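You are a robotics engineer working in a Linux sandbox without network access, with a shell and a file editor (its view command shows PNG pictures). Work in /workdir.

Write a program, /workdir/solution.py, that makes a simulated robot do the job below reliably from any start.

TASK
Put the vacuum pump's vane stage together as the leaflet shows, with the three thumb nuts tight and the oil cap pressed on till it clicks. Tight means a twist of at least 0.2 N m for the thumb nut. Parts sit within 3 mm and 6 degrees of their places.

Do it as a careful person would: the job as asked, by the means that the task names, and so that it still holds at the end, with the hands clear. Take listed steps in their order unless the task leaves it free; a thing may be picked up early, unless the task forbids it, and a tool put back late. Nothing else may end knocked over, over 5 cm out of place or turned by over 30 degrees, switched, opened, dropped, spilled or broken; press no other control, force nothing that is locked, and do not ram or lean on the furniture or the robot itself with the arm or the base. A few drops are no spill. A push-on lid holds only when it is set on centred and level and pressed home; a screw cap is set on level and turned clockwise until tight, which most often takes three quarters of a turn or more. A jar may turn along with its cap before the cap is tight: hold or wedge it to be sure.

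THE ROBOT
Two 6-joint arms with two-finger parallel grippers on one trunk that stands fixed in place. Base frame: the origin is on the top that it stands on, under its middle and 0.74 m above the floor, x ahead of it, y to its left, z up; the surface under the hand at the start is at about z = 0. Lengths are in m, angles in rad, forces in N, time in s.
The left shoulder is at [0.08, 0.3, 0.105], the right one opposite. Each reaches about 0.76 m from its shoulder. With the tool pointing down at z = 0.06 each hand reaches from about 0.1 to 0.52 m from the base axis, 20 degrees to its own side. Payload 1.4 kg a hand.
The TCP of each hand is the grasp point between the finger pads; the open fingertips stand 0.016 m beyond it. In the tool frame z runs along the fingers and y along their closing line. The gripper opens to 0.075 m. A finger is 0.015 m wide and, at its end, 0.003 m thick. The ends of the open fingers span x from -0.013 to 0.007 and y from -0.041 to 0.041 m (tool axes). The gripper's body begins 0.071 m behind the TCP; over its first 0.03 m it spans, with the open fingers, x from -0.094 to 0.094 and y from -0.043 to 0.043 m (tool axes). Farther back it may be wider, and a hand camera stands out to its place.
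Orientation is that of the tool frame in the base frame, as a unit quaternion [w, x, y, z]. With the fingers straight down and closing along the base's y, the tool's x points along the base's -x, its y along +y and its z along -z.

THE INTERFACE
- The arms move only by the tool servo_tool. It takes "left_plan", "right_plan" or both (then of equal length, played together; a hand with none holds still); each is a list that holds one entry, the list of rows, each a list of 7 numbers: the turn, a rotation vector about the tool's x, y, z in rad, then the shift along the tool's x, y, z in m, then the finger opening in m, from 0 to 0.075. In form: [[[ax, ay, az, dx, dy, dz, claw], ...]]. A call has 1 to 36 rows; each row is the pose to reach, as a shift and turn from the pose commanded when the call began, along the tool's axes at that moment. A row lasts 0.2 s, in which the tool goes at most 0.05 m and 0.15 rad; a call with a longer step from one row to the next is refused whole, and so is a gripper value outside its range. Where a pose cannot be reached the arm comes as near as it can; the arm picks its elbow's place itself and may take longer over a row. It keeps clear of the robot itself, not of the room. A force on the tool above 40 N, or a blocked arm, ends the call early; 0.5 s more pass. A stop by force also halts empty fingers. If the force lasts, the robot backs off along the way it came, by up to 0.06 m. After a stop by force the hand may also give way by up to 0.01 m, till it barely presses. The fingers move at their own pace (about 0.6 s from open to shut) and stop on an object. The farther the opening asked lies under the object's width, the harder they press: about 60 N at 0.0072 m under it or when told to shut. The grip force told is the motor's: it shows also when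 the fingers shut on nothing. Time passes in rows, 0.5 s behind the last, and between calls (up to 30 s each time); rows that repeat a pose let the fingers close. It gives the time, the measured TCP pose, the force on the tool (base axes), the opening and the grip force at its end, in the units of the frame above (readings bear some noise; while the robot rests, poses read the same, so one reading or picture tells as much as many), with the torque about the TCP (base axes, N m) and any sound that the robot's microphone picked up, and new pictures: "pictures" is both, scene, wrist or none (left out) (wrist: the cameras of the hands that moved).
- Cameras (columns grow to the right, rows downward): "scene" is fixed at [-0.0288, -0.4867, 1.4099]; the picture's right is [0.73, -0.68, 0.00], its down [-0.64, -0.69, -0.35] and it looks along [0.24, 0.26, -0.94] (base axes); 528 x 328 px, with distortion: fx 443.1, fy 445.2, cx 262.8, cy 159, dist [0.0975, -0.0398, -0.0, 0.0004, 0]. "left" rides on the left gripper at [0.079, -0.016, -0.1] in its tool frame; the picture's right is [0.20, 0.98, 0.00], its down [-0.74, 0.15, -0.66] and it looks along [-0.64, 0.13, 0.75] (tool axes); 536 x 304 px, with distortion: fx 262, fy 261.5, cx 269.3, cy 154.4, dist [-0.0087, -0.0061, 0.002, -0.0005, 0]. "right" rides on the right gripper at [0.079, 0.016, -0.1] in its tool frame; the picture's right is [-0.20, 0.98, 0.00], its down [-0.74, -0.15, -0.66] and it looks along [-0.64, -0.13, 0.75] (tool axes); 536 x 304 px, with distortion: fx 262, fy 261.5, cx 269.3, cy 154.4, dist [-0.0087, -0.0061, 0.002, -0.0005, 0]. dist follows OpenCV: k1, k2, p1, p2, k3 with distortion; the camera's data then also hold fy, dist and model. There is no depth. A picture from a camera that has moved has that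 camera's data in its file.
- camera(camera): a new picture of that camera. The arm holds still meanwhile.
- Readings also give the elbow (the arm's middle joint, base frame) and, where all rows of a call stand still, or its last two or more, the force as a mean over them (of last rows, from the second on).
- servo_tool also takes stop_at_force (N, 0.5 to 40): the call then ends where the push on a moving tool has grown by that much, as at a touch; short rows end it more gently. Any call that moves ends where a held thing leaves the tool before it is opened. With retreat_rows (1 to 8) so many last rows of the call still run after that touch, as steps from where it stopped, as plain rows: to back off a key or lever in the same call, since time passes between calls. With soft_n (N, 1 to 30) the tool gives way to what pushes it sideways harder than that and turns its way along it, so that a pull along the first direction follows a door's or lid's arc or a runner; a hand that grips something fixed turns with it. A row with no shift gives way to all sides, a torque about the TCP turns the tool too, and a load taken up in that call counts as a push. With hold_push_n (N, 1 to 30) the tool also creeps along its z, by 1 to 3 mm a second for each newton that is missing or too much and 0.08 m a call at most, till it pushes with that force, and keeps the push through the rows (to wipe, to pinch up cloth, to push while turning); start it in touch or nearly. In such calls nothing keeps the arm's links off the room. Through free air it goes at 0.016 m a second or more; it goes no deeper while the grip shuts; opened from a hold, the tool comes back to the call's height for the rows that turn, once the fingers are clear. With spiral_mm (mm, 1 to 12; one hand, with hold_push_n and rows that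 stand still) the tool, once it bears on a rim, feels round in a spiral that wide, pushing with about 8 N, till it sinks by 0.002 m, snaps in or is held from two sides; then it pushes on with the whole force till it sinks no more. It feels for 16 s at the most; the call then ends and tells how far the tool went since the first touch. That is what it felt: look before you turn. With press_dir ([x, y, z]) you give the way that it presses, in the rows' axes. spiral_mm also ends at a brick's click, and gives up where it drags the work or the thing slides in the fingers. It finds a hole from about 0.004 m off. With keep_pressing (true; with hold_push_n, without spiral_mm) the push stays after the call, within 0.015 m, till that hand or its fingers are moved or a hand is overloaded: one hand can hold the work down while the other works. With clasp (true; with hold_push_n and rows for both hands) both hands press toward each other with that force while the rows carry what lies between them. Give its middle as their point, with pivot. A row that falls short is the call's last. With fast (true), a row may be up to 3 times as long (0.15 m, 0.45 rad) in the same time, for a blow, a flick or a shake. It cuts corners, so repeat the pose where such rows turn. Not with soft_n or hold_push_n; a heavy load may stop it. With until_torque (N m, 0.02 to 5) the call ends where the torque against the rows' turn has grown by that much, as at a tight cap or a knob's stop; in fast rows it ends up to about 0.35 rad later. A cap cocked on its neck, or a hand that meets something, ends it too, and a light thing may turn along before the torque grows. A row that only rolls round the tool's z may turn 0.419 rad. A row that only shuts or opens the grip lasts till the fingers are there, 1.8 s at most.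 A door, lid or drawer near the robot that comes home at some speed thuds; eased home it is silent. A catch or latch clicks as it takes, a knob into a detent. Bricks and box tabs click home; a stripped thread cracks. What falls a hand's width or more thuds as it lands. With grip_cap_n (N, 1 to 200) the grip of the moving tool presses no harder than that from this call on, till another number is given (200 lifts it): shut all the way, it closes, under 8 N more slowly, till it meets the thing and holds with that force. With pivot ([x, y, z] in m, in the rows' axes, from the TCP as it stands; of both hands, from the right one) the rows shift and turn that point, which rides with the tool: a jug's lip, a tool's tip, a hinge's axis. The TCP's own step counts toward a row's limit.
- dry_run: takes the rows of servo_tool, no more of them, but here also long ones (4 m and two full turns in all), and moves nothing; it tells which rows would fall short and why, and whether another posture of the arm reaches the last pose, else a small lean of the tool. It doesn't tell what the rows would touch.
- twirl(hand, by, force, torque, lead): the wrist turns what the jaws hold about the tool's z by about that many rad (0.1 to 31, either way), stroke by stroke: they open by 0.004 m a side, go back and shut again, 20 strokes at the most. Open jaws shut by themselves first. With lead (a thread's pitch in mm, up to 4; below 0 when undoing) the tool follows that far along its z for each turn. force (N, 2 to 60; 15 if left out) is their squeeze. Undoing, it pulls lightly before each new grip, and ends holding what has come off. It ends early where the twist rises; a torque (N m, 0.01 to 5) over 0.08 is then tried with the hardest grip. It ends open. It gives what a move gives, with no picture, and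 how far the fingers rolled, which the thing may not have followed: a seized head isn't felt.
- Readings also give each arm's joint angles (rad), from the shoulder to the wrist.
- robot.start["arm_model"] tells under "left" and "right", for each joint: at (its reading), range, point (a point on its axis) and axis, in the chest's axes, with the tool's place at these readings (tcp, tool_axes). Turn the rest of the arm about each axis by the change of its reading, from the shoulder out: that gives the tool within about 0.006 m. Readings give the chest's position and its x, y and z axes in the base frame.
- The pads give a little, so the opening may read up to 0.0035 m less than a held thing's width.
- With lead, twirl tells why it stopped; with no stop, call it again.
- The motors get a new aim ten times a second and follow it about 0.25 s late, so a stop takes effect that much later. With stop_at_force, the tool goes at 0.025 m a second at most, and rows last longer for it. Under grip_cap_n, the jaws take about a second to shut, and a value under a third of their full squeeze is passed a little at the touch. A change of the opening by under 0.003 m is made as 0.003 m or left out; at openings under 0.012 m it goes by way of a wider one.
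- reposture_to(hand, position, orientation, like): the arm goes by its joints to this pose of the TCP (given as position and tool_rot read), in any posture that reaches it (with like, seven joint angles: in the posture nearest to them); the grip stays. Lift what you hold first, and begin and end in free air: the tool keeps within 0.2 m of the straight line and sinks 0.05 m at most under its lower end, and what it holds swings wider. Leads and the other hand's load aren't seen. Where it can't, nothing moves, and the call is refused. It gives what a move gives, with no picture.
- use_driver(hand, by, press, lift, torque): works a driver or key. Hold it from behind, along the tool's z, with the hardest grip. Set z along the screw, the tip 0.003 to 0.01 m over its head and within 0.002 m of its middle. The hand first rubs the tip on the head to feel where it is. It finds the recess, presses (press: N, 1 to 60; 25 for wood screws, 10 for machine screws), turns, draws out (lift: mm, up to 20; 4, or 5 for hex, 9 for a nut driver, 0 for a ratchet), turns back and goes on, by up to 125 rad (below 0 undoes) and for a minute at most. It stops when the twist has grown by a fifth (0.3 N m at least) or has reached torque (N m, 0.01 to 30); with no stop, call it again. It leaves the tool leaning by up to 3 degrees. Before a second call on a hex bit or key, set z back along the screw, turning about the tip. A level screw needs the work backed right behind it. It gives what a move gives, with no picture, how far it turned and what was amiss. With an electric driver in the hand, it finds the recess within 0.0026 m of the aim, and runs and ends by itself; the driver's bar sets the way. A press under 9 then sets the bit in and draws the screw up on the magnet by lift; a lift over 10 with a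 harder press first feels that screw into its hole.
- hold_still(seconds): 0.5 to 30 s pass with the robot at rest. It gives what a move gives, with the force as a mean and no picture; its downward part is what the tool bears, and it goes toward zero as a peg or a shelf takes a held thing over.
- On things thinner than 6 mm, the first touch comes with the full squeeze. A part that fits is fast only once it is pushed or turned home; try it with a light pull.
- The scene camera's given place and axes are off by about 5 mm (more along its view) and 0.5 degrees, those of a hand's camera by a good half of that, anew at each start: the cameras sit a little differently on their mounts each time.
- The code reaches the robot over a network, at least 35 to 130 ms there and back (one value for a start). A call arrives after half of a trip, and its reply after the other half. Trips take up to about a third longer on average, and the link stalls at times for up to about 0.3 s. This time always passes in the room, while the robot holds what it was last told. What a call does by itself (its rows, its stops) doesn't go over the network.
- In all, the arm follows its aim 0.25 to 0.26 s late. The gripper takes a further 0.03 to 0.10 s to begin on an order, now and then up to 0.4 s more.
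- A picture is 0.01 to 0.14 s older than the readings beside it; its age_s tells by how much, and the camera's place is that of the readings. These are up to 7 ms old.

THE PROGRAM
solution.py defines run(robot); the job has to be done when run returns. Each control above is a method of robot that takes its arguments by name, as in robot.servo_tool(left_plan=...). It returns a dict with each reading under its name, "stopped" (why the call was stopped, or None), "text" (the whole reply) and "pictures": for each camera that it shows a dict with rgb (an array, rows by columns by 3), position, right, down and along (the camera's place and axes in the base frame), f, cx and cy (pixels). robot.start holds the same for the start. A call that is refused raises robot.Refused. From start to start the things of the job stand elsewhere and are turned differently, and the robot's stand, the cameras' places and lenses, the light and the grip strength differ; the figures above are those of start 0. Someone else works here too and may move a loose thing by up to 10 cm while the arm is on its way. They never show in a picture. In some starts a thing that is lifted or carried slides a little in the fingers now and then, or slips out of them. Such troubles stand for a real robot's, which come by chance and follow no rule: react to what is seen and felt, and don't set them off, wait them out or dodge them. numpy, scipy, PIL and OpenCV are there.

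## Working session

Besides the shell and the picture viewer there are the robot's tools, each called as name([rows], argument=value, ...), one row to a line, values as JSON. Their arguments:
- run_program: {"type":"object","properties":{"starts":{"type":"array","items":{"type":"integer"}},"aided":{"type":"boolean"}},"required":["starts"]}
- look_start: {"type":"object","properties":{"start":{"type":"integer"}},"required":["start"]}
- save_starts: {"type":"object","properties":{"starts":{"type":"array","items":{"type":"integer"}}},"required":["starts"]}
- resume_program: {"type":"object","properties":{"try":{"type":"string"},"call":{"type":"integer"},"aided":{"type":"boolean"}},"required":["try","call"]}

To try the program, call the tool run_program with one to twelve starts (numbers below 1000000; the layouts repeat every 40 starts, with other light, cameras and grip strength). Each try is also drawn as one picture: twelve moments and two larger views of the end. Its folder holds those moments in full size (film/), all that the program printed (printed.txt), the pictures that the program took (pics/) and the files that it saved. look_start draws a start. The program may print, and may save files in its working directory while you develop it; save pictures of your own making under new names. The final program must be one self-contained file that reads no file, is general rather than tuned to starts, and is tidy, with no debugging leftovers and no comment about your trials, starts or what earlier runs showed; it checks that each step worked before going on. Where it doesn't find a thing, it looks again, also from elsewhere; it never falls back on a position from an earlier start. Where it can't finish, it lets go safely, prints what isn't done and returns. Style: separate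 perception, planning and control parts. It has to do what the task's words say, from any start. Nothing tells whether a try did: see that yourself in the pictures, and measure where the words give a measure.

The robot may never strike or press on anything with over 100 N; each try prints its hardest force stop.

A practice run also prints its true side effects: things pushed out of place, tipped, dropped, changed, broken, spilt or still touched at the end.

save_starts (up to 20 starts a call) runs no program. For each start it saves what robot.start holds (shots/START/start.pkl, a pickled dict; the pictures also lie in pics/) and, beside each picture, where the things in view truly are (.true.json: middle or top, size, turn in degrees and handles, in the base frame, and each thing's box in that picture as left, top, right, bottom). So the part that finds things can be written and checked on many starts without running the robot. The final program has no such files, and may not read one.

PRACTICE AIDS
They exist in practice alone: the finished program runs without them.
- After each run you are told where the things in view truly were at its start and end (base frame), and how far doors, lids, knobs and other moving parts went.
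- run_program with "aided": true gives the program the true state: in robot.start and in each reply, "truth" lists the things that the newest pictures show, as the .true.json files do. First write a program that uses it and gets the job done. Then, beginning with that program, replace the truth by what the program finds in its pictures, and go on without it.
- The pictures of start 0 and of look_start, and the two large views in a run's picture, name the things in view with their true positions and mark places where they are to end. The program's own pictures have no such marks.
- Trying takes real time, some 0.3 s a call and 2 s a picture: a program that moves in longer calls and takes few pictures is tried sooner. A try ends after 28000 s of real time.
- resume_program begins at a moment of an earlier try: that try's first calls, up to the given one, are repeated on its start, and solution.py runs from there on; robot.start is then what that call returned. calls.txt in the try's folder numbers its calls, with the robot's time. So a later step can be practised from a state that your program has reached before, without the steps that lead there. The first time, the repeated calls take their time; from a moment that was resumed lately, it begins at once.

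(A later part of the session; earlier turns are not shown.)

```bash
cd /workdir && cat src/00_head.py src/01_trace.py src/10_geometry.py src/20_shapes.py src/25_kinds.py
```

```text
"""Assembles the vane stage of a vacuum pump with two soft arms and their hand cameras.

The file has six parts: geometry and kinematics, the shapes of the things, perception,
planning, control, and the job itself. Lengths are in m unless a name says mm.
"""
import contextlib
import itertools

import cv2
import numpy as np
from scipy.spatial import ConvexHull
from scipy.spatial.transform import Rotation

MM = 1e-3
DEG = np.pi / 180
X, Y, Z = np.eye(3)


class Trouble(Exception):
    """A step did not work out."""


class Slip(Trouble):
    """A thing has left the fingers."""


class Impasse(Exception):
    """The job cannot be finished."""
def trace(*args):
    pass
# ======================================================================================
# Geometry and kinematics
# ======================================================================================

def norm(v):
    return np.linalg.norm(v, axis=-1)


def unit(v):
    return v / np.maximum(norm(v), 1e-12)[..., None]


def skew(v):
    return np.array([[0, -v[2], v[1]], [v[2], 0, -v[0]], [-v[1], v[0], 0]])


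def pose(rotation=np.eye(3), position=(0, 0, 0)):
    T = np.eye(4)
    T[:3, :3], T[:3, 3] = rotation, position
    return T


def shift(*position):
    return pose(position=np.ravel(position))


def spin(axis, angles):
    """The turn (or turns) about an axis through the origin, as 4 x 4 matrices."""
    K = np.zeros((4, 4))
    K[:3, :3] = skew(axis)
    a = np.asarray(angles, float)[..., None, None]
    return np.eye(4) + np.sin(a) * K + (1 - np.cos(a)) * (K @ K)


def twist(d):
    """The pose made of a rotation vector d[:3] and a shift d[3:]."""
    return pose(cv2.Rodrigues(np.array(d[:3], float))[0], d[3:])


def untwist(T):
    return np.r_[Rotation.from_matrix(T[:3, :3]).as_rotvec(), T[:3, 3]]


def inverse(T):
    return pose(T[:3, :3].T, -T[:3, :3].T @ T[:3, 3])


def apply(T, points):
    return points @ np.swapaxes(T[..., :3, :3], -1, -2) + T[..., None, :3, 3]


def adjoint(T):
    """Carries a small twist from the frame T to the frame that T is given in."""
    A = np.zeros((6, 6))
    A[:3, :3] = A[3:, 3:] = T[:3, :3]
    A[3:, :3] = skew(T[:3, 3]) @ T[:3, :3]
    return A


def angle_between(a, b):
    return np.arccos(np.clip(np.sum(unit(a) * unit(b), axis=-1), -1, 1))


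def yaw_of(T):
    return np.arctan2(T[1, 0] - T[0, 1], T[0, 0] + T[1, 1])


DOWN = pose(np.diag([-1.0, 1, -1]))
JOINT_LOW = np.array([-2.583, -1.536, 0.035, -1.536, 0.035, -2.059])
JOINT_HIGH = np.array([3.019, 2.059, 3.054, 1.536, 3.107, 2.059])


class Chain:
    """The nominal kinematics of one arm. Joint vectors and poses may come in stacks."""

    def __init__(self, side):
        self.side = side
        self.base = np.array([0.06, 0.3 * side, 0.105])
        self.points = self.base + np.array([[0, 0, 0], [0.02, 0, 0], [0.02, 0, 0.264], [-0.04, 0, 0.509],
                                            [-0.04, 0, 0.583], [-0.04, 0, 0.583]])
        self.axes = np.array([-side * Z, Y, Y, Y, -side * X, Y])
        self.rest = pose(np.c_[X, side * Z, -side * Y], self.points[5] + [0.044, -0.1663 * side, 0])

    def links(self, q):
        """The tool's pose, and a point on each joint's axis with its direction."""
        T, points, axes = np.broadcast_to(np.eye(4), q.shape[:-1] + (4, 4)), [], []
        for j, (point, axis) in enumerate(zip(self.points, self.axes)):
            points.append(T[..., :3, :3] @ point + T[..., :3, 3])
            axes.append(T[..., :3, :3] @ axis)
            step = spin(axis, q[..., j])
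            step[..., :3, 3] = point - step[..., :3, :3] @ point
            T = T @ step
        return T @ self.rest, np.stack(points, -2), np.stack(axes, -2)

    def tool(self, q):
        return self.links(q)[0]

    def jacobian(self, q, point):
        """Rows: the turn of the tool and the shift of a point that rides with it."""
        _, points, axes = self.links(q)
        return np.r_[axes.T, np.cross(axes, point - points).T]

    def lever(self, q, point):
        """The lever that a weight at a point of the tool has on each joint."""
        T, points, axes = self.links(q)
        return (np.cross(apply(T, np.array([point])) - points, -Z) * axes).sum(-1)

    def joints(self, T):
        """The joint angles for a tool pose; NaN where the arm is too short."""
        x, z = T[..., :3, 0], T[..., :3, 2]
        wrist = T[..., :3, 3] - 0.1663 * z - 0.044 * x - self.base
        azimuth = np.arctan2(wrist[..., 1], wrist[..., 0])
        out = np.stack([np.cos(azimuth), np.sin(azimuth), 0 * azimuth], -1)
        lean = np.arctan2((z * out).sum(-1), z[..., 2]) % (2 * np.pi)
        swing = np.arccos(np.clip(-self.side * (z * np.cross(Z, out)).sum(-1), -1, 1))
        a = (wrist * out).sum(-1) - 0.02 - 0.074 * np.sin(lean)
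        b = wrist[..., 2] - 0.074 * np.cos(lean)
        upper, lower = 0.264, np.hypot(0.06, 0.245)
        cosine = (a * a + b * b - upper ** 2 - lower ** 2) / (2 * upper * lower)
        bend = np.arccos(np.where(abs(cosine) < 1, cosine, np.nan))
        shoulder = np.arctan2(a, b) - np.arctan2(lower * np.sin(bend), upper + lower * np.cos(bend))
        elbow = bend + np.arctan2(0.06, 0.245)
        unrolled = np.cos(lean)[..., None] * out - np.sin(lean)[..., None] * Z
        roll = np.arctan2((x * np.cross(z, unrolled)).sum(-1), (x * unrolled).sum(-1))
        return np.stack([-self.side * azimuth, shoulder, elbow, lean - shoulder - elbow, swing,
                         -self.side * roll], -1)


def joint_margin(q):
    """How far the joints are from the ends of their ranges; -1 for no solution."""
    return np.nan_to_num(np.minimum(q - JOINT_LOW, JOINT_HIGH - q).min(-1), nan=-1.0)
# ======================================================================================
# Shapes: the solids and the visible edges of the things (given in mm, kept in m)
# ======================================================================================

class Hull:
    """A convex solid."""

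    def __init__(self, corners):
        self.corners = np.array(corners, float)
        planes = np.unique(ConvexHull(self.corners).equations.round(7), axis=0)
        self.normals, self.offsets = planes[:, :3], planes[:, 3]

    def distance(self, points):
        return (points @ self.normals.T + self.offsets).max(-1)

    def hides(self, points, eye, grow):
        height = points @ self.normals.T + self.offsets - grow
        rate = (eye - points) @ self.normals.T
        crossing = -height / np.where(abs(rate) < 1e-12, 1e-12, rate)
        entry = np.where(rate <= -1e-12, crossing, 0).max(1)
        leave = np.where(rate > -1e-12, crossing, 1).min(1)
        return np.maximum(entry, 0) < np.minimum(leave, 1)


class Tube:
    """An upright cylinder, hollow if it has a bore."""

    def __init__(self, x, y, radius, bore, low, high):
        self.centre, self.radius, self.bore, self.low, self.high = np.array([x, y]), radius, bore, low, high
        self.corners = np.array([[x + radius * np.cos(a), y + radius * np.sin(a), z]
                                 for a in np.arange(8) * np.pi / 4 for z in (low, high)])

    def distance(self, points):
        r = norm(points[..., :2] - self.centre)
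        across = np.maximum(r - self.radius, self.bore - r) if self.bore else r - self.radius
        along = np.maximum(self.low - points[..., 2], points[..., 2] - self.high)
        return np.hypot(np.maximum(across, 0), np.maximum(along, 0)) + np.minimum(np.maximum(across, along), 0)

    def hides(self, points, eye, grow):
        ray = eye - points
        rise = np.where(abs(ray[:, 2]) < 1e-12, 1e-12, ray[:, 2])
        a, b = (self.low - grow - points[:, 2]) / rise, (self.high + grow - points[:, 2]) / rise
        entry, leave = np.maximum(np.minimum(a, b), 0), np.minimum(np.maximum(a, b), 1)
        start, way = points[:, :2] - self.centre, ray[:, :2]
        nearest = np.clip(-(start * way).sum(1) / np.maximum((way * way).sum(1), 1e-12), entry, leave)
        r_near, r_in, r_out = (norm(start + t[:, None] * way) for t in (nearest, entry, leave))
        in_wall = np.maximum(r_in, r_out) > self.bore - grow if self.bore else True
        return (entry < leave) & (r_near < self.radius + grow) & in_wall


class Shape:
    """Solids, sharp edges (as points 1 mm apart), and what shows only against the background: the
    sides of upright cylinders, and the far half of their rounded rims."""

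    def __init__(self):
        self.solids, self.sides, self.rounded = [], [], []
        self.points, self.tangents = np.zeros((0, 3)), np.zeros((0, 3))

    def add_edge(self, points, tangents):
        self.points = np.r_[self.points, points * MM]
        self.tangents = np.r_[self.tangents, tangents]

    def line(self, *corners):
        for a, b in zip(np.array(corners[:-1], float), np.array(corners[1:], float)):
            t = np.arange(0.75, norm(b - a) - 0.5, 1.0)[:, None]
            self.add_edge(a + t * unit(b - a), np.tile(unit(b - a), (len(t), 1)))

    def rectangle(self, x0, x1, y0, y1, z):
        self.line((x0, y0, z), (x1, y0, z), (x1, y1, z), (x0, y1, z), (x0, y0, z))

    def circle(self, x, y, z, radius, outside=()):
        """A level circle, less its arcs that lie inside the discs (x, y, radius)."""
        a = np.linspace(0, 2 * np.pi, int(2 * np.pi * radius), endpoint=False)
        points = np.c_[x + radius * np.cos(a), y + radius * np.sin(a), z + 0 * a]
        keep = np.ones(len(a), bool)
        for disc in outside:
            keep &= norm(points[:, :2] - disc[:2]) > disc[2] - 0.01
        self.add_edge(points[keep], np.c_[-np.sin(a), np.cos(a), 0 * a][keep])

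    def block(self, x0, x1, y0, y1, z0, z1, top=True, uprights=True, foot=False):
        self.solids.append(Hull(np.array(list(itertools.product((x0, x1), (y0, y1), (z0, z1)))) * MM))
        for z in [z1] * top + [z0] * foot:
            self.rectangle(x0, x1, y0, y1, z)
        for x, y in itertools.product((x0, x1), (y0, y1)) if uprights else ():
            self.line((x, y, z0), (x, y, z1))

    def cylinder(self, x, y, radius, z0, z1, bore=0.0, top=True, foot=False, sides=True, outside=()):
        self.solids.append(Tube(*np.array([x, y, radius, bore, z0, z1]) * MM))
        for z in [z1] * top + [z0] * foot:
            self.circle(x, y, z, radius, outside)
        if sides:
            self.sides.append(self.solids[-1])

    def finish(self):
        self.corners = np.concatenate([solid.corners for solid in self.solids])
        self.middle = (self.corners.min(0) + self.corners.max(0)) / 2
        self.radius = norm(self.corners - self.middle).max()
        self.skin = np.r_[self.corners, self.points[::8]]
        return self

    def edges(self, eye):
        """Edge points and their directions as seen from eye, whether hidden or not."""
        points, tangents = [self.points], [self.tangents]
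        for tube in self.sides:
            away = eye[:2] - tube.centre
            spread = np.arccos(min(1.0, tube.radius / max(norm(away), 1e-9)))
            z = np.arange(tube.low + 0.75 * MM, tube.high - 0.5 * MM, MM)
            for a in np.arctan2(away[1], away[0]) + np.array([-spread, spread]):
                rim = tube.centre + tube.radius * np.array([np.cos(a), np.sin(a)])
                points.append(np.c_[np.tile(rim, (len(z), 1)), z])
                tangents.append(np.tile(Z, (len(z), 1)))
            if tube in self.rounded:
                a = np.arctan2(away[1], away[0]) + np.arange(spread, 2 * np.pi - spread, MM / tube.radius)
                points.append(np.c_[tube.centre + tube.radius * np.c_[np.cos(a), np.sin(a)], tube.high + 0 * a])
                tangents.append(np.c_[-np.sin(a), np.cos(a), 0 * a])
        return np.concatenate(points), np.concatenate(tangents)

    def hides(self, points, eye, grow):
        hidden = np.zeros(len(points), bool)
        for solid in self.solids:
            hidden |= solid.hides(points, eye, grow)
        return hidden

    def distance(self, points):
        return np.min([solid.distance(points) for solid in self.solids], axis=0)

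    def lowest(self, T):
        return apply(T, self.corners)[:, 2].min()


def on_bolt_circle(*degrees):
    return [(47.0 * np.cos(a * DEG), 47.0 * np.sin(a * DEG)) for a in degrees]


STUDS = on_bolt_circle(0, 120, 240)
DOWELS = on_bolt_circle(60, 300)
SHAFT = (-3.0, 0.0)
PLATE_MM, STUD_MM, STAGE_MM, COVER_MM = 52.0, 51.0, 28.0, 8.5
PIN_PLACES = [(0, -22, 4), (0, 22, 4)]
VANE_PLACES = [(0, y, 4) for y in (-57, -19, 19, 57)]


def pump_shape():
    """The origin is the middle of the bolt circle, on top of the plate."""
    s = Shape()
    s.block(-61, 61, -62, 62, -15.3, 0, foot=True)
    s.block(-59.5, 59.5, -60.7, 60.7, -44.3, -15.3, top=False)
    s.block(-65, 65, -88, 88, -PLATE_MM, -44.3, uprights=False)
    s.block(SHAFT[0] - 4.6, SHAFT[0] + 4.6, -4.6, 4.6, 0, 24.5)
    for x, y in STUDS:
        s.cylinder(x, y, 3.9, 0, STUD_MM)
    for x, y in DOWELS:
        s.circle(x, y, 0, 4.77)
    return s.finish()


def lugged_disc(s, radius, bore, height, lugs, lug_radius, hole_radius):
    discs = [(0, 0, radius)] + [(x, y, lug_radius) for x, y in lugs]
    s.cylinder(0, 0, radius, 0, height, bore=bore, foot=True, outside=discs)
    for x, y in lugs:
        s.cylinder(x, y, lug_radius, 0, height, foot=True, outside=discs)
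        s.circle(x, y, height, hole_radius)


def ring_shape():
    s = Shape()
    lugged_disc(s, 38.1, 30.3, STAGE_MM, STUDS + DOWELS, 10.15, 4.9)
    s.circle(0, 0, STAGE_MM, 30.3)
    s.circle(0, 0, 0, 30.3)
    return s.finish()


def cover_shape():
    s = Shape()
    lugged_disc(s, 38.2, 0, COVER_MM, STUDS, 10.8, 4.5)
    s.cylinder(0, 0, 13, COVER_MM, 23.2, foot=True)
    s.cylinder(0, 0, 5.9, 23.2, 31, foot=True)
    return s.finish()


def rotor_shape():
    s = Shape()
    s.cylinder(0, 0, 26, 0, STAGE_MM, foot=True)
    s.rectangle(-5.23, 5.23, -5.23, 5.23, STAGE_MM)
    slot = np.array([[25.8, -3.29, STAGE_MM], [9.7, -3.29, STAGE_MM], [9.7, 3.29, STAGE_MM], [25.8, 3.29, STAGE_MM]])
    for quarter in spin(Z, np.arange(4) * np.pi / 2):
        s.line(*apply(quarter, slot))
    return s.finish()


def pin_shape():
    s = Shape()
    s.cylinder(0, 0, 3.92, 0.8, 33, foot=True)
    s.circle(0, 0, 34, 3.1)
    return s.finish()


def vane_shape():
    s = Shape()
    s.block(-7.7, 7.7, -2.8, 2.8, 0, 27, foot=True)
    return s.finish()


def nut_shape():
    s = Shape()
    s.cylinder(0, 0, 8.5, 0, 11.3, top=False, foot=True)
    s.cylinder(0, 0, 13, 11.3, 22, top=False, foot=True)
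    s.circle(0, 0, 22, 12.4)
    s.circle(0, 0, 22, 4.35)
    s.circle(0, 0, 0, 4.35)
    return s.finish()


def cap_shape():
    s = Shape()
    s.cylinder(0, 0, 11, 0, 14.6, top=False, foot=True)
    s.rounded.append(s.solids[0])
    s.cylinder(0, 0, 9.5, 14.6, 16, sides=False)
    return s.finish()


def rack_shape(width, length, height, foot_length):
    s = Shape()
    s.block(-width, width, -length, length, 4, height)
    s.block(-12, 12, -foot_length, foot_length, 0, 4, uprights=False)
    return s.finish()


def leaflet_shape():
    """A board that leans back on a prop."""
    s = Shape()
    s.solids.append(Hull(np.array([(x, y, z) for y in (-210, 210) for x, z in ((-96, 0), (96, 0), (96, 265))]) * MM))
    s.line((-96, -210, 1), (96, -210, 265), (96, 210, 265), (-96, 210, 1), (-96, -210, 1))
    return s.finish()


# Levels of a finger from its tip backward: z, the x of its back edge, its thickness.
FINGER = np.array([[15, -6.7, 2.8], [-12.2, -29.8, 7.5], [-48.7, -65, 22.5], [-70, -93, 24.5]])
FINGER_FRONT = 5.7
FINGER_TIP = np.array([(x, 0, FINGER[0, 0]) for x in (FINGER_FRONT, FINGER[0, 1])]) * MM


def finger_shape(gap, camera_y):
    """Both fingers in the tool frame, with the edges that the hand's camera sees well."""
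    s = Shape()
    for side in (-1, 1):
        def corner(x, y, z):
            return x, side * (gap / MM / 2 + y), z
        levels = [[corner(x, y, z) for x in (FINGER_FRONT, back) for y in (0, thick)] for z, back, thick in FINGER]
        s.solids += [Hull(np.array(a + b) * MM) for a, b in zip(levels, levels[1:])]
        tip = corner(5.52, 0, 14.96)
        s.line(tip, corner(5.52, 2.8, 14.96), corner(5.75, 7.52, -12.23), corner(5.94, 22.53, -48.66))
        if gap > 12 * MM and gap / 2 - side * camera_y > 4 * MM:
            s.line(tip, corner(-6.73, 0, 14.75), corner(-29.76, 0.78, -12), corner(-55.27, 2.67, -40))
    return s.finish()


def hand_spheres(gap):
    """Spheres (x, y, z, radius) in the tool frame that fill the fingers, the gripper and its camera."""
    spheres = []
    for z in (13.5, 10, 6, 1, -5, -12, -20, -30, -42, -56):
        back, thick = (np.interp(-z, -FINGER[:, 0], FINGER[:, k]) for k in (1, 2))
        r = thick / 2
        for x in np.linspace(FINGER_FRONT - r, back + r, int((FINGER_FRONT - back) / max(1.6 * r, 5)) + 1):
            spheres += [(x, side * (gap / MM / 2 + r), z, r) for side in (-1, 1)]
    spheres += [(x, y, -86, 18) for x in (-78, -44, -10) for y in (-48, -16, 16, 48)]
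    spheres += [(x, y, -104, 24) for x in (30, 72) for y in (-18, 18)]
    spheres += [(-44, 0, z, 40) for z in (-125, -166)]
    return np.array(spheres) * MM
ALL_ROUND = np.arange(0, 360, 15)
PITCHES = (-20, -10, 0, 10, 20, 30, 40, 50)
SLANTS = (-90, -70, -55, -45, -40, 45, 50, 60, 70, 80, 90)


def pinches(yaws, width, floor, top, at=(0, 0), cost=0.0, pitches=PITCHES, wall=False):
    """Ways to pinch a thing from above between two heights: (tool pose in the thing, width, cost).
    The fingers close level, across the yaw, and may lean about their closing line. On a curved
    wall the middle of the pads, which widen backward, goes to the given spot."""
    found = []
    for yaw, pitch in itertools.product(np.asarray(yaws) * DEG, np.asarray(pitches) * DEG):
        beyond = ((top - floor) / 2 - FINGER_FRONT * abs(np.sin(pitch))) / np.cos(pitch)
        aside = wall * (top - floor) / 2 * np.tan(40 * DEG - pitch)
        tool = (shift(np.array([*at, (top + floor) / 2]) * MM) @ spin(Z, yaw) @ shift(-aside * MM, 0, 0)
                @ spin(Y, -pitch) @ DOWN @ shift(0, 0, (beyond - FINGER[0, 0]) * MM))
        found.append((tool, width * MM, cost))
    return found


def slanted_pinches(yaws, width, floor, depth):
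    """Pinches that suit a thing both standing and lying, and so can turn it from one to the other. The
    fingertips reach down its axis to the floor, and past the axis by the depth."""
    found = []
    for yaw, pitch in itertools.product(np.asarray(yaws) * DEG, SLANTS):
        tool, side = spin(Y, -pitch * DEG) @ DOWN, np.sign(pitch)
        x, _, z = apply(tool, FINGER_TIP).T
        found.append((spin(Z, yaw) @ shift(side * (depth * MM - max(side * x)), 0, floor * MM - min(z)) @ tool, width * MM, 3.0))
    return found


def end_pinches(length, radius, floor, roll=0):
    """Pinches on the two ends of a lying thing."""
    lying = shift(0, 0, radius * MM) @ spin(X, np.pi / 2) @ spin(Z, roll * DEG) @ shift(0, 0, -length / 2 * MM)
    return [(inverse(lying) @ tool, width, 4.0) for tool, width, _ in pinches((0, 180), length, floor, 2 * radius, pitches=(-20, 0, 20, 40))]


def from_below(grips, height):
    """The same grips from the other end of a thing."""
    return [(shift(0, 0, height * MM) @ spin(X, np.pi) @ tool, width, cost + 1) for tool, width, cost in grips]


def any_colour(r, g, b):
    return r >= 0


def brass(r, g, b):
    return (g > 1.18 * b) & (r > g) & (g > 0.7 * r)


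def red(r, g, b):
    return r > 1.3 * g


def brown(r, g, b):
    return r > 1.16 * g


class Kind:
    """A kind of thing.
    turns: the turns about its axis that change nothing. Each of them repeats the given grips.
    falls: the tilts and rolls in which it may lie after a fall; reversible: its two ends are alike.
    crowns: the places on top where to press it. weight: in kg.
    proof, colour, spots: what a find must show: a share of its outline, and a colour at some spots
    (or not that colour, if it is plain)."""

    def __init__(self, name, shape, turns=(0,), grips=(), falls=(), reversible=False, crowns=((0, 0),), weight=0.0,
                 proof=0.7, colour=any_colour, spots=None, plain=False):
        self.name, self.shape, self.reversible, self.weight = name, shape, reversible, weight
        self.turns, self.round = spin(Z, np.asarray(turns) * DEG), len(turns) > 4
        self.grips = np.array([turn @ tool for turn in self.turns for tool, _, _ in grips])
        self.widths, self.costs = (np.tile([grip[k] for grip in grips], len(turns)) for k in (1, 2))
        self.rests = [self.resting(tilt * DEG, roll * DEG) for tilt, roll in [(0, 0), *falls]]
        self.crowns = np.array([(x * MM, y * MM, shape.corners[:, 2].max()) for x, y in crowns])
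        around = shape.middle + 0.4 * shape.radius * np.array(list(itertools.product((-1, 0, 1), repeat=3)))
        self.proof, self.colour, self.plain = proof, colour, plain
        self.spots = around if spots is None else np.array(spots) * MM

    def resting(self, tilt, roll):
        """Its pose on a level top."""
        T = spin(X, tilt) @ spin(Z, roll) @ shift(-self.shape.middle * Z)
        return shift(0, 0, -self.shape.lowest(T)) @ T

    def yaws(self, rest):
        """The yaws in which it looks different when it rests so. A reversible thing lies top toward the robot."""
        if abs(rest[2, 2]) < 0.99:
            return -np.arange(0, np.pi if self.reversible else 2 * np.pi, 3.5 * MM / self.shape.radius)
        return np.zeros(1) if self.round else np.arange(0, 2 * np.pi / len(self.turns), 4.5 * MM / self.shape.radius)


def both_ends(grips, height):
    return grips + from_below(grips, height)


LEAFLET = Kind("leaflet", leaflet_shape(), proof=0.92)
PUMP = Kind("pump base", pump_shape(), proof=0.75)
PIN_RACK = Kind("pin rack", rack_shape(15, 38, 14.8, 60), (0, 180), proof=0.82, colour=brown,
                spots=[(0, -19, 20), (0, 19, 20)], plain=True)
VANE_RACK = Kind("vane rack", rack_shape(16, 74, 12.5, 94), (0, 180), proof=0.74, colour=brown,
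                 spots=np.add(VANE_PLACES, (0, 0, 20)))
PIN = Kind("dowel pin", pin_shape(), ALL_ROUND, falls=[(90, 0)], reversible=True,
           grips=pinches([0], 8, 19, 34) + both_ends(slanted_pinches([0], 8, 15, 2.9), 34) + end_pinches(34, 4, 1.1))
ROTOR = Kind("rotor", rotor_shape(), (0, 90, 180, 270), crowns=[(11, 11), (-11, -11)], weight=0.3,
             grips=pinches((30, 45, 60), 52, 10, 28))
RING = Kind("stator ring", ring_shape(), crowns=[(30, 17), (0, 34), (-34, 0), (0, -34), (30, -17)], weight=0.5, grips=[
    grip for a in (30, 90, 150, 165, 180, 195, 210, 270, 330)
    for grip in pinches((a - 90, a + 90), 11, 15, 28, 32.9 * np.array([np.cos(a * DEG), np.sin(a * DEG)]), wall=True)])
VANE = Kind("vane", vane_shape(), (0, 180), falls=[(90, 0), (90, 90)], reversible=True,
            colour=brown, spots=[(0, 0, 9), (0, 0, 18)],
            grips=pinches([0], 5.6, 17, 27) + pinches([90], 15.4, 17, 27, cost=1.5)
            + end_pinches(27, 2.8, 1.1) + end_pinches(27, 7.7, 3, roll=90)
            + both_ends(slanted_pinches([0], 5.6, 14.5, 6) + slanted_pinches([90], 15.4, 14.5, 1.8), 27))
COVER = Kind("end cover", cover_shape(), (0, 120, 240), weight=0.13, grips=pinches(range(0, 120, 15), 27.5, 11, 23))
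NUT = Kind("thumb nut", nut_shape(), ALL_ROUND, falls=[(90, 0), (68.3, 0), (180, 0)], colour=brass,
           grips=pinches([0], 26, 9, 22) + slanted_pinches([0], 26, 9, 8) + end_pinches(22, 13, 5)
           + from_below(pinches([0], 26, 2, 11) + slanted_pinches([0], 26, 2, 8), 22))
CAP = Kind("oil cap", cap_shape(), ALL_ROUND, falls=[(90, 0), (180, 0)], colour=red,
           grips=both_ends(pinches([0], 22, 4, 16) + slanted_pinches([0], 22, 4, 7), 16) + end_pinches(16, 11, 4))
NUT_STEP = 5 * DEG
NUT_SWEEPS = [np.array([grip[0] for grip in pinches(np.arange(720, 0, -NUT_STEP / DEG), 26, 9, 22, pitches=[pitch])])
              for pitch in (15, 25, 5, 35)]
NUT_OPENING = 0.042
FINGERTIPS = np.array([grip[0] for grip in pinches(ALL_ROUND, 0, 0, 0, pitches=(0, 10, 20, 30))])
CONTENTS = {PIN_RACK: (PIN, PIN_PLACES), VANE_RACK: (VANE, VANE_PLACES)}
```

```bash
cd /workdir && cat src/30_perception.py src/35_world.py
```

```text
# ======================================================================================
# Perception: one Kalman filter holds the errors of both arms and the poses of all things.
# It is fed by fitting the edges of the shapes to the pictures.
# ======================================================================================

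def spread(tilt, yaw, across, height):
    """Standard deviations of a pose, from degrees and mm."""
    return np.array([tilt * DEG, tilt * DEG, yaw * DEG, across * MM, across * MM, height * MM])


def level(T, sigma):
    """The covariance of the pose T, from standard deviations along the base's axes."""
    axes = np.kron(np.eye(2), T[:3, :3])
    return axes.T @ np.diag(np.square(sigma)) @ axes


def batches(count, size):
    return [slice(start, start + size) for start in range(0, count, size)]


class Belief:
    """The joint covariance of all estimates. Each estimate keeps its own mean."""

    def __init__(self):
        self.cov, self.members = np.zeros((0, 0)), []

    def add(self, member, size):
        self.cov = np.pad(self.cov, (0, size))
        self.members.append(member)
        return np.arange(len(self.cov) - size, len(self.cov))

    def loosen(self, slot, sigma, keep=1.0):
        self.cov[slot] *= np.reshape(keep, (-1, 1))
        self.cov[:, slot] *= keep
        self.cov[slot, slot] += np.square(sigma)

    def relation(self, a, b):
        """The pose of frame b in frame a, and how it depends on the estimates."""
        Tb = b.pose()
        return inverse(a.pose()) @ Tb, adjoint(inverse(Tb)) @ (b.jacobian() - a.jacobian())

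    def update(self, a, b, measured, information, pull=np.zeros(6)):
        """Takes in a measurement of the pose of b in a."""
        total = np.zeros(len(self.cov))
        for _ in range(3):
            T, J = self.relation(a, b)
            gain = self.cov @ J.T @ np.linalg.inv(np.eye(6) + information @ J @ self.cov @ J.T)
            step = gain @ (pull + information @ (untwist(inverse(T) @ measured) + J @ total)) - total
            for member in self.members:
                member.correct(step[member.slot])
            total += step
            if abs(step).max() < 2e-3:
                break
        self.cov -= gain @ information @ J @ self.cov
        self.cov = (self.cov + self.cov.T) / 2


class Frame:
    """An estimated pose, relative to a parent frame or to the base frame."""

    def __init__(self, belief, parent=None, local=np.eye(4), sigma=np.zeros(6)):
        self.belief, self.slot = belief, belief.add(self, 6)
        self.put(parent, local, sigma)

    def put(self, parent, local, sigma):
        self.parent, self.local = parent, local
        self.belief.loosen(self.slot, 0.0, keep=0.0)
        self.belief.cov[np.ix_(self.slot, self.slot)] = level(self.pose(), sigma)

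    def correct(self, step):
        self.local = self.local @ twist(step)

    def pose(self):
        return self.local if self.parent is None else self.parent.pose() @ self.local

    def jacobian(self):
        J = np.zeros((6, len(self.belief.cov))) if self.parent is None else self.parent.jacobian()
        J[:, self.slot] += adjoint(self.pose())
        return J


class Hand:
    """Where the tool truly is: each joint differs from its reading by an offset, by sag under
    weight and by some slack that changes as the arm moves."""

    SLACK = np.full(6, 2.5e-3)

    def __init__(self, belief, name):
        side = 1 if name == "left" else -1
        self.belief, self.name, self.chain = belief, name, Chain(side)
        self.slot, self.errors = belief.add(self, 18), np.zeros((3, 6))
        belief.loosen(self.slot, np.r_[np.full(6, 0.04), np.full(6, 0.04), self.SLACK])
        self.q, self.gap, self.held, self.held_gap, self.finger_looks = np.zeros(6), 0.075, None, 0.0, 0
        axes = Rotation.from_matrix(np.array([[0.203 * side, 0.9792, 0], [-0.7385, 0.1531 * side, -0.6567],
                                              [-0.643, 0.1333 * side, 0.7542]]).T).as_matrix()
        self.camera = Frame(belief, self, pose(axes, [0.0787, -0.0164 * side, -0.1002]), spread(0.25, 0.25, 2.7, 2.7))

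    def correct(self, step):
        self.errors += step.reshape(3, 6)

    def moved_to(self, q):
        keep = np.exp(-(abs(q - self.q) + 0.02 * np.tanh(norm(q - self.q) / 0.01)) / 0.25)
        self.errors[2] *= keep
        self.belief.loosen(self.slot[12:], self.SLACK * np.sqrt(1 - keep ** 2), keep)
        self.q = q

    def levers(self, q):
        """On each joint: the lever of the gripper's own weight, and the moment of its load in kg m."""
        own = self.chain.lever(q, (-0.035, 0, -0.1))
        if self.held is None:
            return own, 0 * own
        return own, self.held.kind.weight * self.chain.lever(q, self.held.local[:3, 3] + 0.012 * self.held.local[:3, 2])

    def strain(self, q):
        own, load = self.levers(q)
        return own + load / 0.7

    def error(self, q):
        return self.errors[0] + self.errors[1] * self.strain(q) + self.errors[2]

    def pose_at(self, q):
        return self.chain.tool(q + self.error(q))

    def pose(self):
        return self.pose_at(self.q)

    def joints_for(self, T):
        """The joint readings at which the tool truly has the pose (or poses) T."""
        true = self.chain.joints(T)
        return true - self.error(true - self.error(true))

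    def jacobian(self, q=None):
        q = self.q if q is None else q
        J = np.zeros((6, len(self.belief.cov)))
        by_joint = self.chain.jacobian(q + self.error(q), np.zeros(3))
        J[:, self.slot] = np.c_[by_joint, by_joint * self.strain(q), by_joint]
        return J

    def doubt(self, q, frame):
        """The standard deviation of the TCP's place against a frame, with the joints at q."""
        J = (adjoint(inverse(self.pose_at(q))) @ (frame.jacobian() - self.jacobian(q)))[3:]
        return np.sqrt(np.trace(J @ self.belief.cov @ J.T))

    def fingers(self):
        return finger_shape(self.gap, self.camera.local[1, 3])


class Picture:
    """A picture with its lens, prepared for finding edges."""

    def __init__(self, data, covered_rows=0):
        self.rgb = data["rgb"].astype(np.float32)
        self.focal = np.float32([data["f"], data.get("fy", data["f"])])
        self.centre = np.float32([data["cx"], data["cy"]])
        self.dist = np.float32(data.get("dist", np.zeros(5)))
        self.size = np.array([self.rgb.shape[1], self.rgb.shape[0] - covered_rows])
        r, g, b = np.moveaxis(self.rgb, 2, 0)
        self.channels = np.dstack([cv2.GaussianBlur((r + g + b) / 3, (0, 0), 0.6),
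                                   cv2.GaussianBlur(1.3 * (r - g), (0, 0), 0.9),
                                   cv2.GaussianBlur(0.4 * (r + g) - 0.8 * b, (0, 0), 0.9)])
        self.slopes = [cv2.Sobel(self.channels, -1, *d) / 8 for d in ((1, 0), (0, 1))]
        self.grain = max(0.6, float(np.median(norm(self.slopes[0]))))
        self.maps = {}

    def project(self, points):
        p = points[..., :2] / np.maximum(points[..., 2:], 1e-3)
        x, y = p[..., 0], p[..., 1]
        k1, k2, p1, p2, _ = self.dist
        r2 = np.minimum(x * x + y * y, 2.0)
        k = 1 + k1 * r2 + k2 * r2 * r2
        bent = np.stack([x * k + 2 * p1 * x * y + p2 * (r2 + 2 * x * x), y * k + p1 * (r2 + 2 * y * y) + 2 * p2 * x * y], -1)
        return bent * self.focal + self.centre

    def shows(self, uv, border=2):
        return ((uv > border) & (uv < self.size - 1 - border)).all(-1)

    def sample(self, image, uv, interpolation=cv2.INTER_LINEAR):
        return cv2.remap(image, uv.astype(np.float32), None, interpolation, borderMode=cv2.BORDER_REPLICATE)

    def shows_colour(self, colour, spots):
        """Whether a fair share of some spots, given in the camera's frame, have a colour close by."""
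        mask = colour(*cv2.split(cv2.GaussianBlur(self.rgb, (0, 0), 1.0))).astype(np.uint8)
        u, v = np.moveaxis(np.clip(self.project(spots) + 0.5, 0, self.size - 1).astype(int), -1, 0)
        return cv2.dilate(mask, np.ones((5, 5)))[v, u].mean(-1) > 0.7

    def nearest_edges(self, uv, normals, reach):
        """The offset of the best edge along each normal, and its weight from 0 (none) to 1."""
        offsets = np.arange(-reach - 1, reach + 1.01, 0.5)
        beside = np.c_[-normals[:, 1], normals[:, 0]]
        line = uv[:, None] + offsets[:, None] * normals[:, None]
        profile = sum(self.sample(self.channels, line + k * beside[:, None], cv2.INTER_CUBIC) for k in (-1, 0, 1)) / 3
        slope = norm(profile[:, 2:] - profile[:, :-2])
        before, peak, after, offsets = slope[:, :-2], slope[:, 1:-1], slope[:, 2:], offsets[2:-2]
        is_edge = (peak >= before) & (peak > after) & (peak > 2 * self.grain)
        merit = is_edge * np.sqrt(peak) * np.exp(-0.5 * (offsets / (0.7 * reach)) ** 2)
        best = np.arange(len(uv)), merit.argmax(1)
        a, b, c = before[best], peak[best], after[best]
        return (offsets[best[1]] + 0.25 * (a - c) / np.minimum(a - 2 * b + c, -1e-6),
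                is_edge[best] * b / (b + 4 * self.grain))

    def edge_maps(self, blur):
        """For eight directions of the normal: how much each pixel looks like such an edge."""
        if None not in self.maps:
            across = [norm(self.slopes[0] * np.cos(a) + self.slopes[1] * np.sin(a)) for a in np.arange(8) * np.pi / 8]
            strength = [np.maximum(across[k] - across[k - 4], 0).astype(np.float32) for k in range(8)]
            self.maps[None] = [s / (s + 4 * self.grain) for s in strength]
        if blur not in self.maps:
            box = np.ones((2 * int(blur / 1.5) + 1,) * 2)
            maps = np.array([cv2.GaussianBlur(cv2.dilate(m, box), (0, 0), 0.7 * blur) for m in self.maps[None]])
            maps[:, [0, self.size[1] - 1]] = maps[:, :, [0, -1]] = 0.15
            self.maps[blur] = maps
        return self.maps[blur]

    def edge_score(self, uv, normals, blur):
        """The mean of the edge maps over the last axis of the points."""
        direction = np.round(np.arctan2(normals[..., 1], normals[..., 0]) * 8 / np.pi).astype(int) % 8
        u, v = (np.clip(uv[..., k] + 0.5, 0, self.size[k] - 1).astype(int) for k in (0, 1))
        return self.edge_maps(blur)[direction, v, u].mean(-1)


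class Outline:
    """The edges of a shape that a picture should show when the shape has the pose T in the camera.
    Blockers are other shapes with their poses in the camera."""

    def __init__(self, picture, shape, T, blockers=(), most=700):
        self.picture = picture
        eye = inverse(T)[:3, 3]
        points, tangents = shape.edges(eye)
        seen = apply(T, points)
        uv = picture.project(seen)
        length = norm(picture.project(seen + MM * tangents @ T[:3, :3].T) - uv) * (seen[:, 2] > 0.03) * picture.shows(uv)
        self.spacing = max(2.0, length.sum() / most)
        chosen = np.flatnonzero(np.diff(np.floor(np.cumsum(length) / self.spacing), prepend=0))
        chosen = chosen[~shape.hides(points[chosen], eye, -0.2 * MM)]
        for other, pose_of_other in blockers:
            into = inverse(pose_of_other)
            chosen = chosen[~other.hides(apply(into, seen[chosen]), into[:3, 3], 0.7 * MM)]
        self.points, self.tangents = points[chosen], tangents[chosen]
        self.length = len(chosen) * self.spacing

    def at(self, T):
        """Pixels, unit normals, and how the pixels move with a small twist of the shape."""
        seen = apply(T, self.points)
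        depth = np.maximum(seen[:, 2], 0.02)
        lens = np.zeros((len(seen), 2, 3))
        lens[:, 0, 0] = lens[:, 1, 1] = 1
        lens[:, :, 2] = -seen[:, :2] / depth[:, None]
        by_shift = (lens * self.picture.focal[:, None] / depth[:, None, None]) @ T[:3, :3]
        along = unit(np.einsum("nij,nj->ni", by_shift, self.tangents))
        by_turn = np.cross(self.points[:, None], by_shift)
        return self.picture.project(seen), np.c_[along[:, 1], -along[:, 0]], np.concatenate([by_turn, by_shift], 2)

    def search(self, T, cov, count=3):
        """The few poses, within the spread cov about T, that lay the outline best on edges."""
        uv, normals, J = (a[::max(1, len(self.points) // 160)] for a in self.at(T))
        root = np.linalg.cholesky(cov + 1e-12 * np.eye(6))
        _, pixels, ways = np.linalg.svd(np.einsum("ni,nij->nj", normals, J @ root) / np.sqrt(len(uv)), full_matrices=False)
        step = 1.5
        while np.prod(2 * np.floor(3.2 * pixels / step) + 1) > 60000:
            step *= 1.1
        axes = [np.arange(-n, n + 1) * step / max(p, 1e-9) for p, n in zip(pixels, np.floor(3.2 * pixels / step))]
        grid = np.stack(np.meshgrid(*axes), -1).reshape(-1, len(axes))
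        grid = grid[norm(grid) < 3.5]
        twists = grid @ ways @ root.T
        score = np.concatenate([self.picture.edge_score(uv + np.tensordot(twists[batch], J, (1, 2)), normals, round(step / 1.5))
                                for batch in batches(len(grid), 500)]) * (1 - 0.012 * norm(grid) ** 2)
        found, least = [], 0.85 * score.max()
        while len(found) < count and score.max() >= least:
            best = score.argmax()
            found.append(T @ twist(twists[best]))
            score[norm((grid - grid[best]) * pixels) < 1.6 * step] = -1
        return found

    def refine(self, T, prior, cov, reaches):
        """Pulls the outline onto the edges nearby; the prior pose holds it with the spread cov."""
        stiffness = np.linalg.inv(cov + 1e-12 * np.eye(6))
        for reach in reaches:
            uv, normals, J = self.at(T)
            offsets, weights = self.picture.nearest_edges(uv, normals, reach)
            J = np.einsum("ni,nij->nj", normals, J)
            step = np.zeros(6)
            for _ in range(2):
                robust = weights / (1 + ((offsets - J @ step) / (0.3 * reach)) ** 2)
                information = J.T @ (J * robust[:, None]) * self.spacing
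                pull = J.T @ (robust * offsets) * self.spacing
                step = np.linalg.solve(information + stiffness, pull + stiffness @ untwist(inverse(T) @ prior))
            T = T @ twist(step)
        support = np.mean(np.minimum(1.5 * weights, 1) * np.exp(-0.5 * ((offsets - J @ step) / 0.6) ** 2))
        return Sighting(T, information, pull - information @ step, support, self.length)


class Sighting:
    """A pose fitted to a picture: how well it is pinned down, and what share of the outline agrees."""

    def __init__(self, T, information, pull, support, length):
        soften = np.linalg.inv(np.eye(6) + information * spread(0.06, 0.06, 0.08, 0.08) ** 2)
        self.T, self.information, self.pull = T, soften @ information, soften @ pull
        self.support, self.length = support, length

    def surprise(self, prior, cov):
        """How badly this disagrees with a prior pose of the spread cov (a chi-square)."""
        miss = untwist(inverse(prior) @ self.T)
        return miss @ np.linalg.solve(np.eye(6) + self.information @ cov, self.information @ miss)
< truncated lines 304-328 >
... shape.edges(eye)
    upper = np.flatnonzero(~shape.hides(points + 3 * MM * unit(eye), eye, 0.1 * MM))
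    upper = upper[np.argsort(np.arange(len(upper)) * 0.618 % 1)]
    into, turns = inverse(camera), spin(Z, yaws) @ rest
    offsets = (apply(turns, points[upper]) @ into[:3, :3].T).astype(np.float32)
    ways = (tangents[upper] @ np.swapaxes(into[:3, :3] @ turns[:, :3, :3], 1, 2)).astype(np.float32)
    origins = apply(into, places).astype(np.float32)
    place, yaw = np.divmod(np.arange(len(places) * len(yaws), dtype=np.int32), len(yaws))
    for used, kept in ((6, 60000), (20, 4000), (150, 1000)):
        scores = []
        for batch in batches(len(place), 40000 // used):
            seen, way = origins[place[batch], None] + offsets[yaw[batch], :used], ways[yaw[batch], :used]
            along = way[..., :2] * seen[..., 2:] - seen[..., :2] * way[..., 2:]
            scores.append(picture.edge_score(picture.project(seen), along[..., ::-1] * np.float32([1, -1]), 2))
        score = np.concatenate(scores)
        best = np.flatnonzero(score >= np.quantile(score, max(0.0, 1 - kept / len(score))))
        best = best[np.argsort(-score[best])]
        place, yaw = place[best], yaw[best]
    found = []
    while len(found) < count and len(place):
        found.append(shift(places[place[0]]) @ turns[yaw[0]])
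        turned = abs((yaws[yaw] - yaws[yaw[0]] + np.pi) % (2 * np.pi) - np.pi)
        other = (norm(places[place] - places[place[0]]) > 0.008 + 0.1 * shape.radius) | (turned > 0.4)
        place, yaw = place[other], yaw[other]
    return found
class Thing(Frame):
    """A thing of the job. Its parent is the hand that holds it, the thing it sits in, or None."""

    def __init__(self, belief, kind, parent, local, sigma):
        super().__init__(belief, parent, local, sigma)
        self.kind, self.shape, self.name = kind, kind.shape, kind.name
        self.seen = None  # in the newest picture: True, False (missing) or None (out of sight)
        self.fitted = False
        self.barred = {}  # for each hand, the grips that have not worked where it is now

    def bar(self, hand, k):
        """Rules out a grip, and those that are much like it."""
        alike = np.linalg.norm(self.kind.grips - self.kind.grips[k], axis=(1, 2)) < 0.15
        self.barred[hand] = self.barred.get(hand, False) | alike

    def middle(self):
        return apply(self.pose(), self.shape.middle[None])[0]

    def jolt(self):
        """The covariance of what a push or a slide may do to the pose between two pictures."""
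        if isinstance(self.parent, Hand):
            from_pads = adjoint(inverse(self.local) @ shift(0, 0, 0.008))
            return from_pads @ np.diag(np.square([0.01, 0.07, 0.02, 1.5 * MM, 0.15 * MM, 2 * MM])) @ from_pads.T
        if self.parent is None and len(self.kind.grips):
            return level(self.pose(), spread(0.1, 4, 2.5, 0.1))
        return np.diag(spread(1, 2, 1, 1) ** 2)


class World:
    """Both hands and all things found so far."""

    def __init__(self):
        self.belief = Belief()
        self.hands = {name: Hand(self.belief, name) for name in ("left", "right")}
        self.things, self.picture, self.viewer = [], None, None
        self.lost_near, self.picked_from = None, {}

    def add(self, kind, local, sigma, parent=None):
        self.things.append(Thing(self.belief, kind, parent, local, sigma))
        return self.things[-1]

    def all(self, kind):
        return [thing for thing in self.things if thing.kind is kind]

    def distance(self, points, but=None, size=0.0):
        """How far each point is from the nearest known thing that is bigger than a size."""
        return np.min([np.ones(len(points))] + [thing.shape.distance(apply(inverse(thing.pose()), points)) for thing in self.things
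                                                if thing is not but and thing.shape.radius > size], axis=0)

    def grasp(self, hand, thing, grip):
        """Notes that the pads have squared the thing up and centred it between them."""
        closing, point = grip[:3, 1], grip[:3, 3]
        self.picked_from[thing.kind], thing.barred, thing.fitted = [thing.pose()], {}, False
        thing.put(hand, inverse(hand.pose()) @ thing.pose(), spread(1.2, 3, 0.7 + 20 * thing.shape.radius, 0.5))
        rows = np.array([np.r_[np.cross(point, closing), closing] / (0.15 * MM),
                         np.r_[np.cross(Z, closing), 0, 0, 0] / (0.3 * DEG)])
        self.belief.update(hand, thing, inverse(grip), rows.T @ rows)
        hand.held, hand.held_gap = thing, hand.gap

    def release(self, hand, thing, parent, local, sigma):
        """Notes where a thing has been let go, or has slipped out."""
        thing.put(parent, local, sigma)
        hand.held = None
        if thing not in self.things:
            self.things.append(thing)

    def lose(self, thing):
        """Forgets a thing that is no longer where it was, but for where to begin looking."""
        self.things.remove(thing)
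        self.lost_near = thing.middle() * [1, 1, 0.2]
        if isinstance(thing.parent, Hand):
            thing.parent.held = None

    def touch(self, thing, height):
        """Notes that a held thing stands on something at a height. A picture tells its distance poorly,
        so the estimate gives way along the line of sight."""
        T = thing.pose()
        ray = unit(T[:3, 3] - thing.parent.camera.pose()[:3, 3])
        slide = np.clip((height - T[2, 3]) / ray[2], -0.005, 0.005)
        thing.local = thing.local @ shift(T[:3, :3].T @ ray * slide * 0.7)

    def blockers(self, hand, thing=None):
        """What may hide the thing from the hand's camera, with the poses in that camera."""
        into = inverse(hand.camera.pose())
        found = [(hand.fingers(), inverse(hand.camera.local))]
        for other in self.things:
            if other is not thing:
                if thing is not None:
                    a, b = (apply(into @ t.pose(), t.shape.middle[None])[0] for t in (thing, other))
                    if angle_between(a, b) > 1.3 * (thing.shape.radius / norm(a) + other.shape.radius / norm(b)):
                        continue
                found.append((other.shape, into @ other.pose()))
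        return found

    def look(self, hand, data):
        """Brings the estimates in line with a new picture from the hand's camera."""
        self.picture, self.viewer = Picture(data, covered_rows=48), hand
        if hand.held is None and hand.gap > 0.014 and hand.finger_looks < 8:
            self.sight_fingers(hand)
        eye = hand.camera.pose()[:3, 3]
        for thing in sorted(self.things, key=lambda t: norm(t.pose()[:3, 3] - eye) / min(t.shape.radius, 0.1)):
            thing.seen = self.sight(hand, thing, overview=eye[2] > 0.33)

    def sight_fingers(self, hand):
        T, J = self.belief.relation(hand.camera, hand)
        fit = fit_shape(self.picture, hand.fingers(), T, 2 * J @ self.belief.cov @ J.T)
        if fit and fit.support > 0.6:
            self.belief.update(hand.camera, hand, fit.T, 0.3 * fit.information, 0.3 * fit.pull)
            hand.finger_looks += 1

    def sight(self, hand, thing, overview):
        """Fits a known thing to the newest picture. Tells whether it is there; None if that doesn't show."""
        T, J = self.belief.relation(hand.camera, thing)
        cov = J @ self.belief.cov @ J.T
        doubt = np.sqrt(np.trace(cov[3:, 3:]))
        if overview:
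            if thing.parent is not None or norm(T[:3, 3]) > 0.65 or doubt > 1.5 * thing.shape.radius:
                return None
        elif thing.kind is LEAFLET or norm(T[:3, 3]) > 0.22 + 3 * thing.shape.radius:
            return None
        blockers, jolt = self.blockers(hand, thing), thing.jolt()
        fit = fit_shape(self.picture, thing.shape, T, 2 * cov + 0.05 * jolt, blockers)
        if fit is None or fit.length < 30 + min(1.2 * thing.shape.radius / MM, 150):
            return None
        if fit.support < 0.7:
            moved = fit_shape(self.picture, thing.shape, T, 2 * cov + jolt, blockers)
            if moved and moved.support > fit.support + 0.05 + 6 / fit.length:
                fit = moved
        trace("sight", hand, thing, fit, T, cov)
        if fit.support < (0.7 if doubt > 0.01 else 0.45):
            return False
        if fit.surprise(T, cov) > 25:
            if not len(thing.kind.grips):
                self.belief.loosen(hand.slot[12:], 2 * hand.SLACK)
            elif fit.support < 0.6 or fit.surprise(T, cov + 4 * jolt) > 25:
                return None
            else:
                size = next(s for s in (0.03, 0.1, 0.3, 1, 4) if s == 4 or fit.surprise(T, cov + s * jolt) < 10)
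                self.belief.cov[np.ix_(thing.slot, thing.slot)] += size * jolt
        trust = 0.2 if overview else 1.0
        self.belief.update(hand.camera, thing, fit.T, trust * fit.information, trust * fit.pull)
        return True

    def shows_colour(self, thing, spots):
        """Whether the newest picture has the colour of a thing at some spots of it."""
        spots = apply(inverse(self.viewer.camera.pose()) @ thing.pose(), spots)
        return self.picture.shows(self.picture.project(spots)).all() and self.picture.shows_colour(thing.kind.colour, spots)

    # ---- finding things. Once one has been lost, they may lie any way, and on top of others.

    def discover(self, kind):
        """Adds a thing of the kind if the newest picture shows one that isn't known yet."""
        camera, shape = self.viewer.camera.pose(), kind.shape
        blockers, fits = self.blockers(self.viewer), []
        tilt, yaw = (2.5, 3) if self.lost_near is None else (5, 6)
        for T in self.candidates(camera, kind):
            prior = inverse(camera) @ T
            ray = np.r_[0, 0, 0, unit(inverse(prior)[:3, 3])] * 0.012
            cov = level(T, spread(tilt, yaw, 2 + 10 * shape.radius, 0.1)) + np.outer(ray, ray)
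            fit = fit_shape(self.picture, shape, prior, cov, blockers)
            if fit is not None and fit.length > 0.4 * Outline(self.picture, shape, fit.T).length:
                fits.append((fit, T))
        fits.sort(key=lambda f: 6 / f[0].length - f[0].support)
        rays = [apply(fit.T, shape.middle[None])[0] for fit, _ in fits]
        for k, (fit, T) in enumerate(fits):
            beaten = any(angle_between(better, rays[k]) * norm(better) < min(shape.radius, 0.04) for better in rays[:k])
            if not beaten and self.is_convincing(kind, fit) and not self.may_be_known(kind, rays[k]):
                return self.admit(kind, fit, T)
        return None

    def candidates(self, camera, kind):
        """Rough poses at which the newest picture may show a thing of the kind."""
        if kind is LEAFLET:
            places = np.mgrid[0.3:0.75:0.008, -0.7:0.7:0.008, 0:1].reshape(3, -1).T
            return scan(self.picture, camera, kind.shape, kind.rests[0], places, np.arange(-0.6, 0.6, 0.03), 8)
        found, places = list(self.picked_from.get(kind, ())), self.resting_places(camera, kind)
        for rest in kind.rests[:1 if self.lost_near is None else None]:
            middles = apply(inverse(camera), places + apply(rest, kind.shape.middle[None]))
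            likely = room_in_view(middles) > 0.005
            if len(kind.grips):
                likely[likely] = self.picture.shows_colour(kind.colour, middles[likely, None] + kind.spots - kind.shape.middle)
            if likely.any():
                found += scan(self.picture, camera, kind.shape, rest, places[likely], kind.yaws(rest), 8)
        return found

    def resting_places(self, camera, kind):
        """Free places near a camera on which a thing of the kind may rest."""
        table = np.mgrid[-0.15:0.72:0.004, -0.85:0.85:0.004, 0:1].reshape(3, -1).T
        seen = apply(inverse(camera), table)
        table = places = table[(room_in_view(seen) > -0.06) & (norm(seen) < 0.64)]
        for thing in self.things if self.lost_near is not None else ():
            T = thing.pose()
            for solid in thing.shape.solids:
                top = solid.corners[:, 2].max() * Z
                above = solid.distance(apply(inverse(T), table) * [1, 1, 0] + top) < 0.3 * kind.shape.radius
                places = np.r_[places, table[above] + T[2, 3] * Z + top]
        return places[self.distance(places + 3 * MM * Z, size=0.7 * kind.shape.radius) > 2 * MM]

    def is_convincing(self, kind, fit):
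        if fit.support < kind.proof or self.picture.shows_colour(kind.colour, apply(fit.T, kind.spots)) == kind.plain:
            return False
        if kind is LEAFLET:
            return fit.length > 200 and np.linalg.eigvalsh(fit.information[3:5, 3:5]).min() > (2 * MM) ** -2
        T = self.viewer.camera.pose() @ fit.T
        middle = apply(T, kind.shape.middle[None])
        return (self.distance(middle, size=0.7 * kind.shape.radius)[0] > (middle[0, 2] - kind.shape.lowest(T)) / 4
                and np.mean(room_in_view(apply(fit.T, kind.shape.corners)) > -0.008) > 0.85
                and fit.length > (0.8 if self.lost_near is None else 0.55) * Outline(self.picture, kind.shape, fit.T).length)

    def may_be_known(self, kind, middle):
        """Whether a known thing of the kind may have its middle there, in the frame of the camera."""
        for thing in self.all(kind):
            T, J = self.belief.relation(self.viewer.camera, thing)
            J, miss = T[:3, :3] @ J[3:], middle - apply(T, kind.shape.middle[None])[0]
            cov = J @ self.belief.cov @ J.T + np.eye(3) * (4 * MM) ** 2 + np.outer(middle, middle) * 0.04 ** 2
            if miss @ np.linalg.solve(cov, miss) < 14:
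                return True
        return False

    def admit(self, kind, fit, T):
        """Adds a thing that was fitted near the pose T. It rests on the table unless it touches another."""
        camera = self.viewer.camera
        if self.lost_near is not None and self.distance(apply(camera.pose() @ fit.T, kind.shape.skin)).min() < 0.003:
            thing = self.add(kind, T, spread(10, 10, 50, 5))
        else:
            yaw = 0.1 if len(kind.yaws(T)) == 1 else 20
            thing = self.add(kind, shift(0, 0, -kind.shape.lowest(T)) @ T, spread(0.05, yaw, 50, 0.2))
        self.belief.update(camera, thing, fit.T, 0.2 * fit.information, 0.2 * fit.pull)
        thing.seen = True
        trace("found", kind.name, round(fit.support, 2), round(fit.length), (thing.middle() / MM).round(1), thing.pose()[:3, 2].round(2), round(yaw_of(thing.pose()) / DEG))
        for other in self.things[:-1]:
            if other.parent is None and other.shape.radius < 0.7 * kind.shape.radius and self.distance(other.middle()[None], but=other)[0] < 0:
                self.things.remove(other)  # it was only a part of this one
        if kind in CONTENTS:
            content, places = CONTENTS[kind]
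            for place in places:
                self.add(content, shift(np.array(place) * MM), spread(0.7, 1, 0.4, 0.2), thing)
        return thing
```

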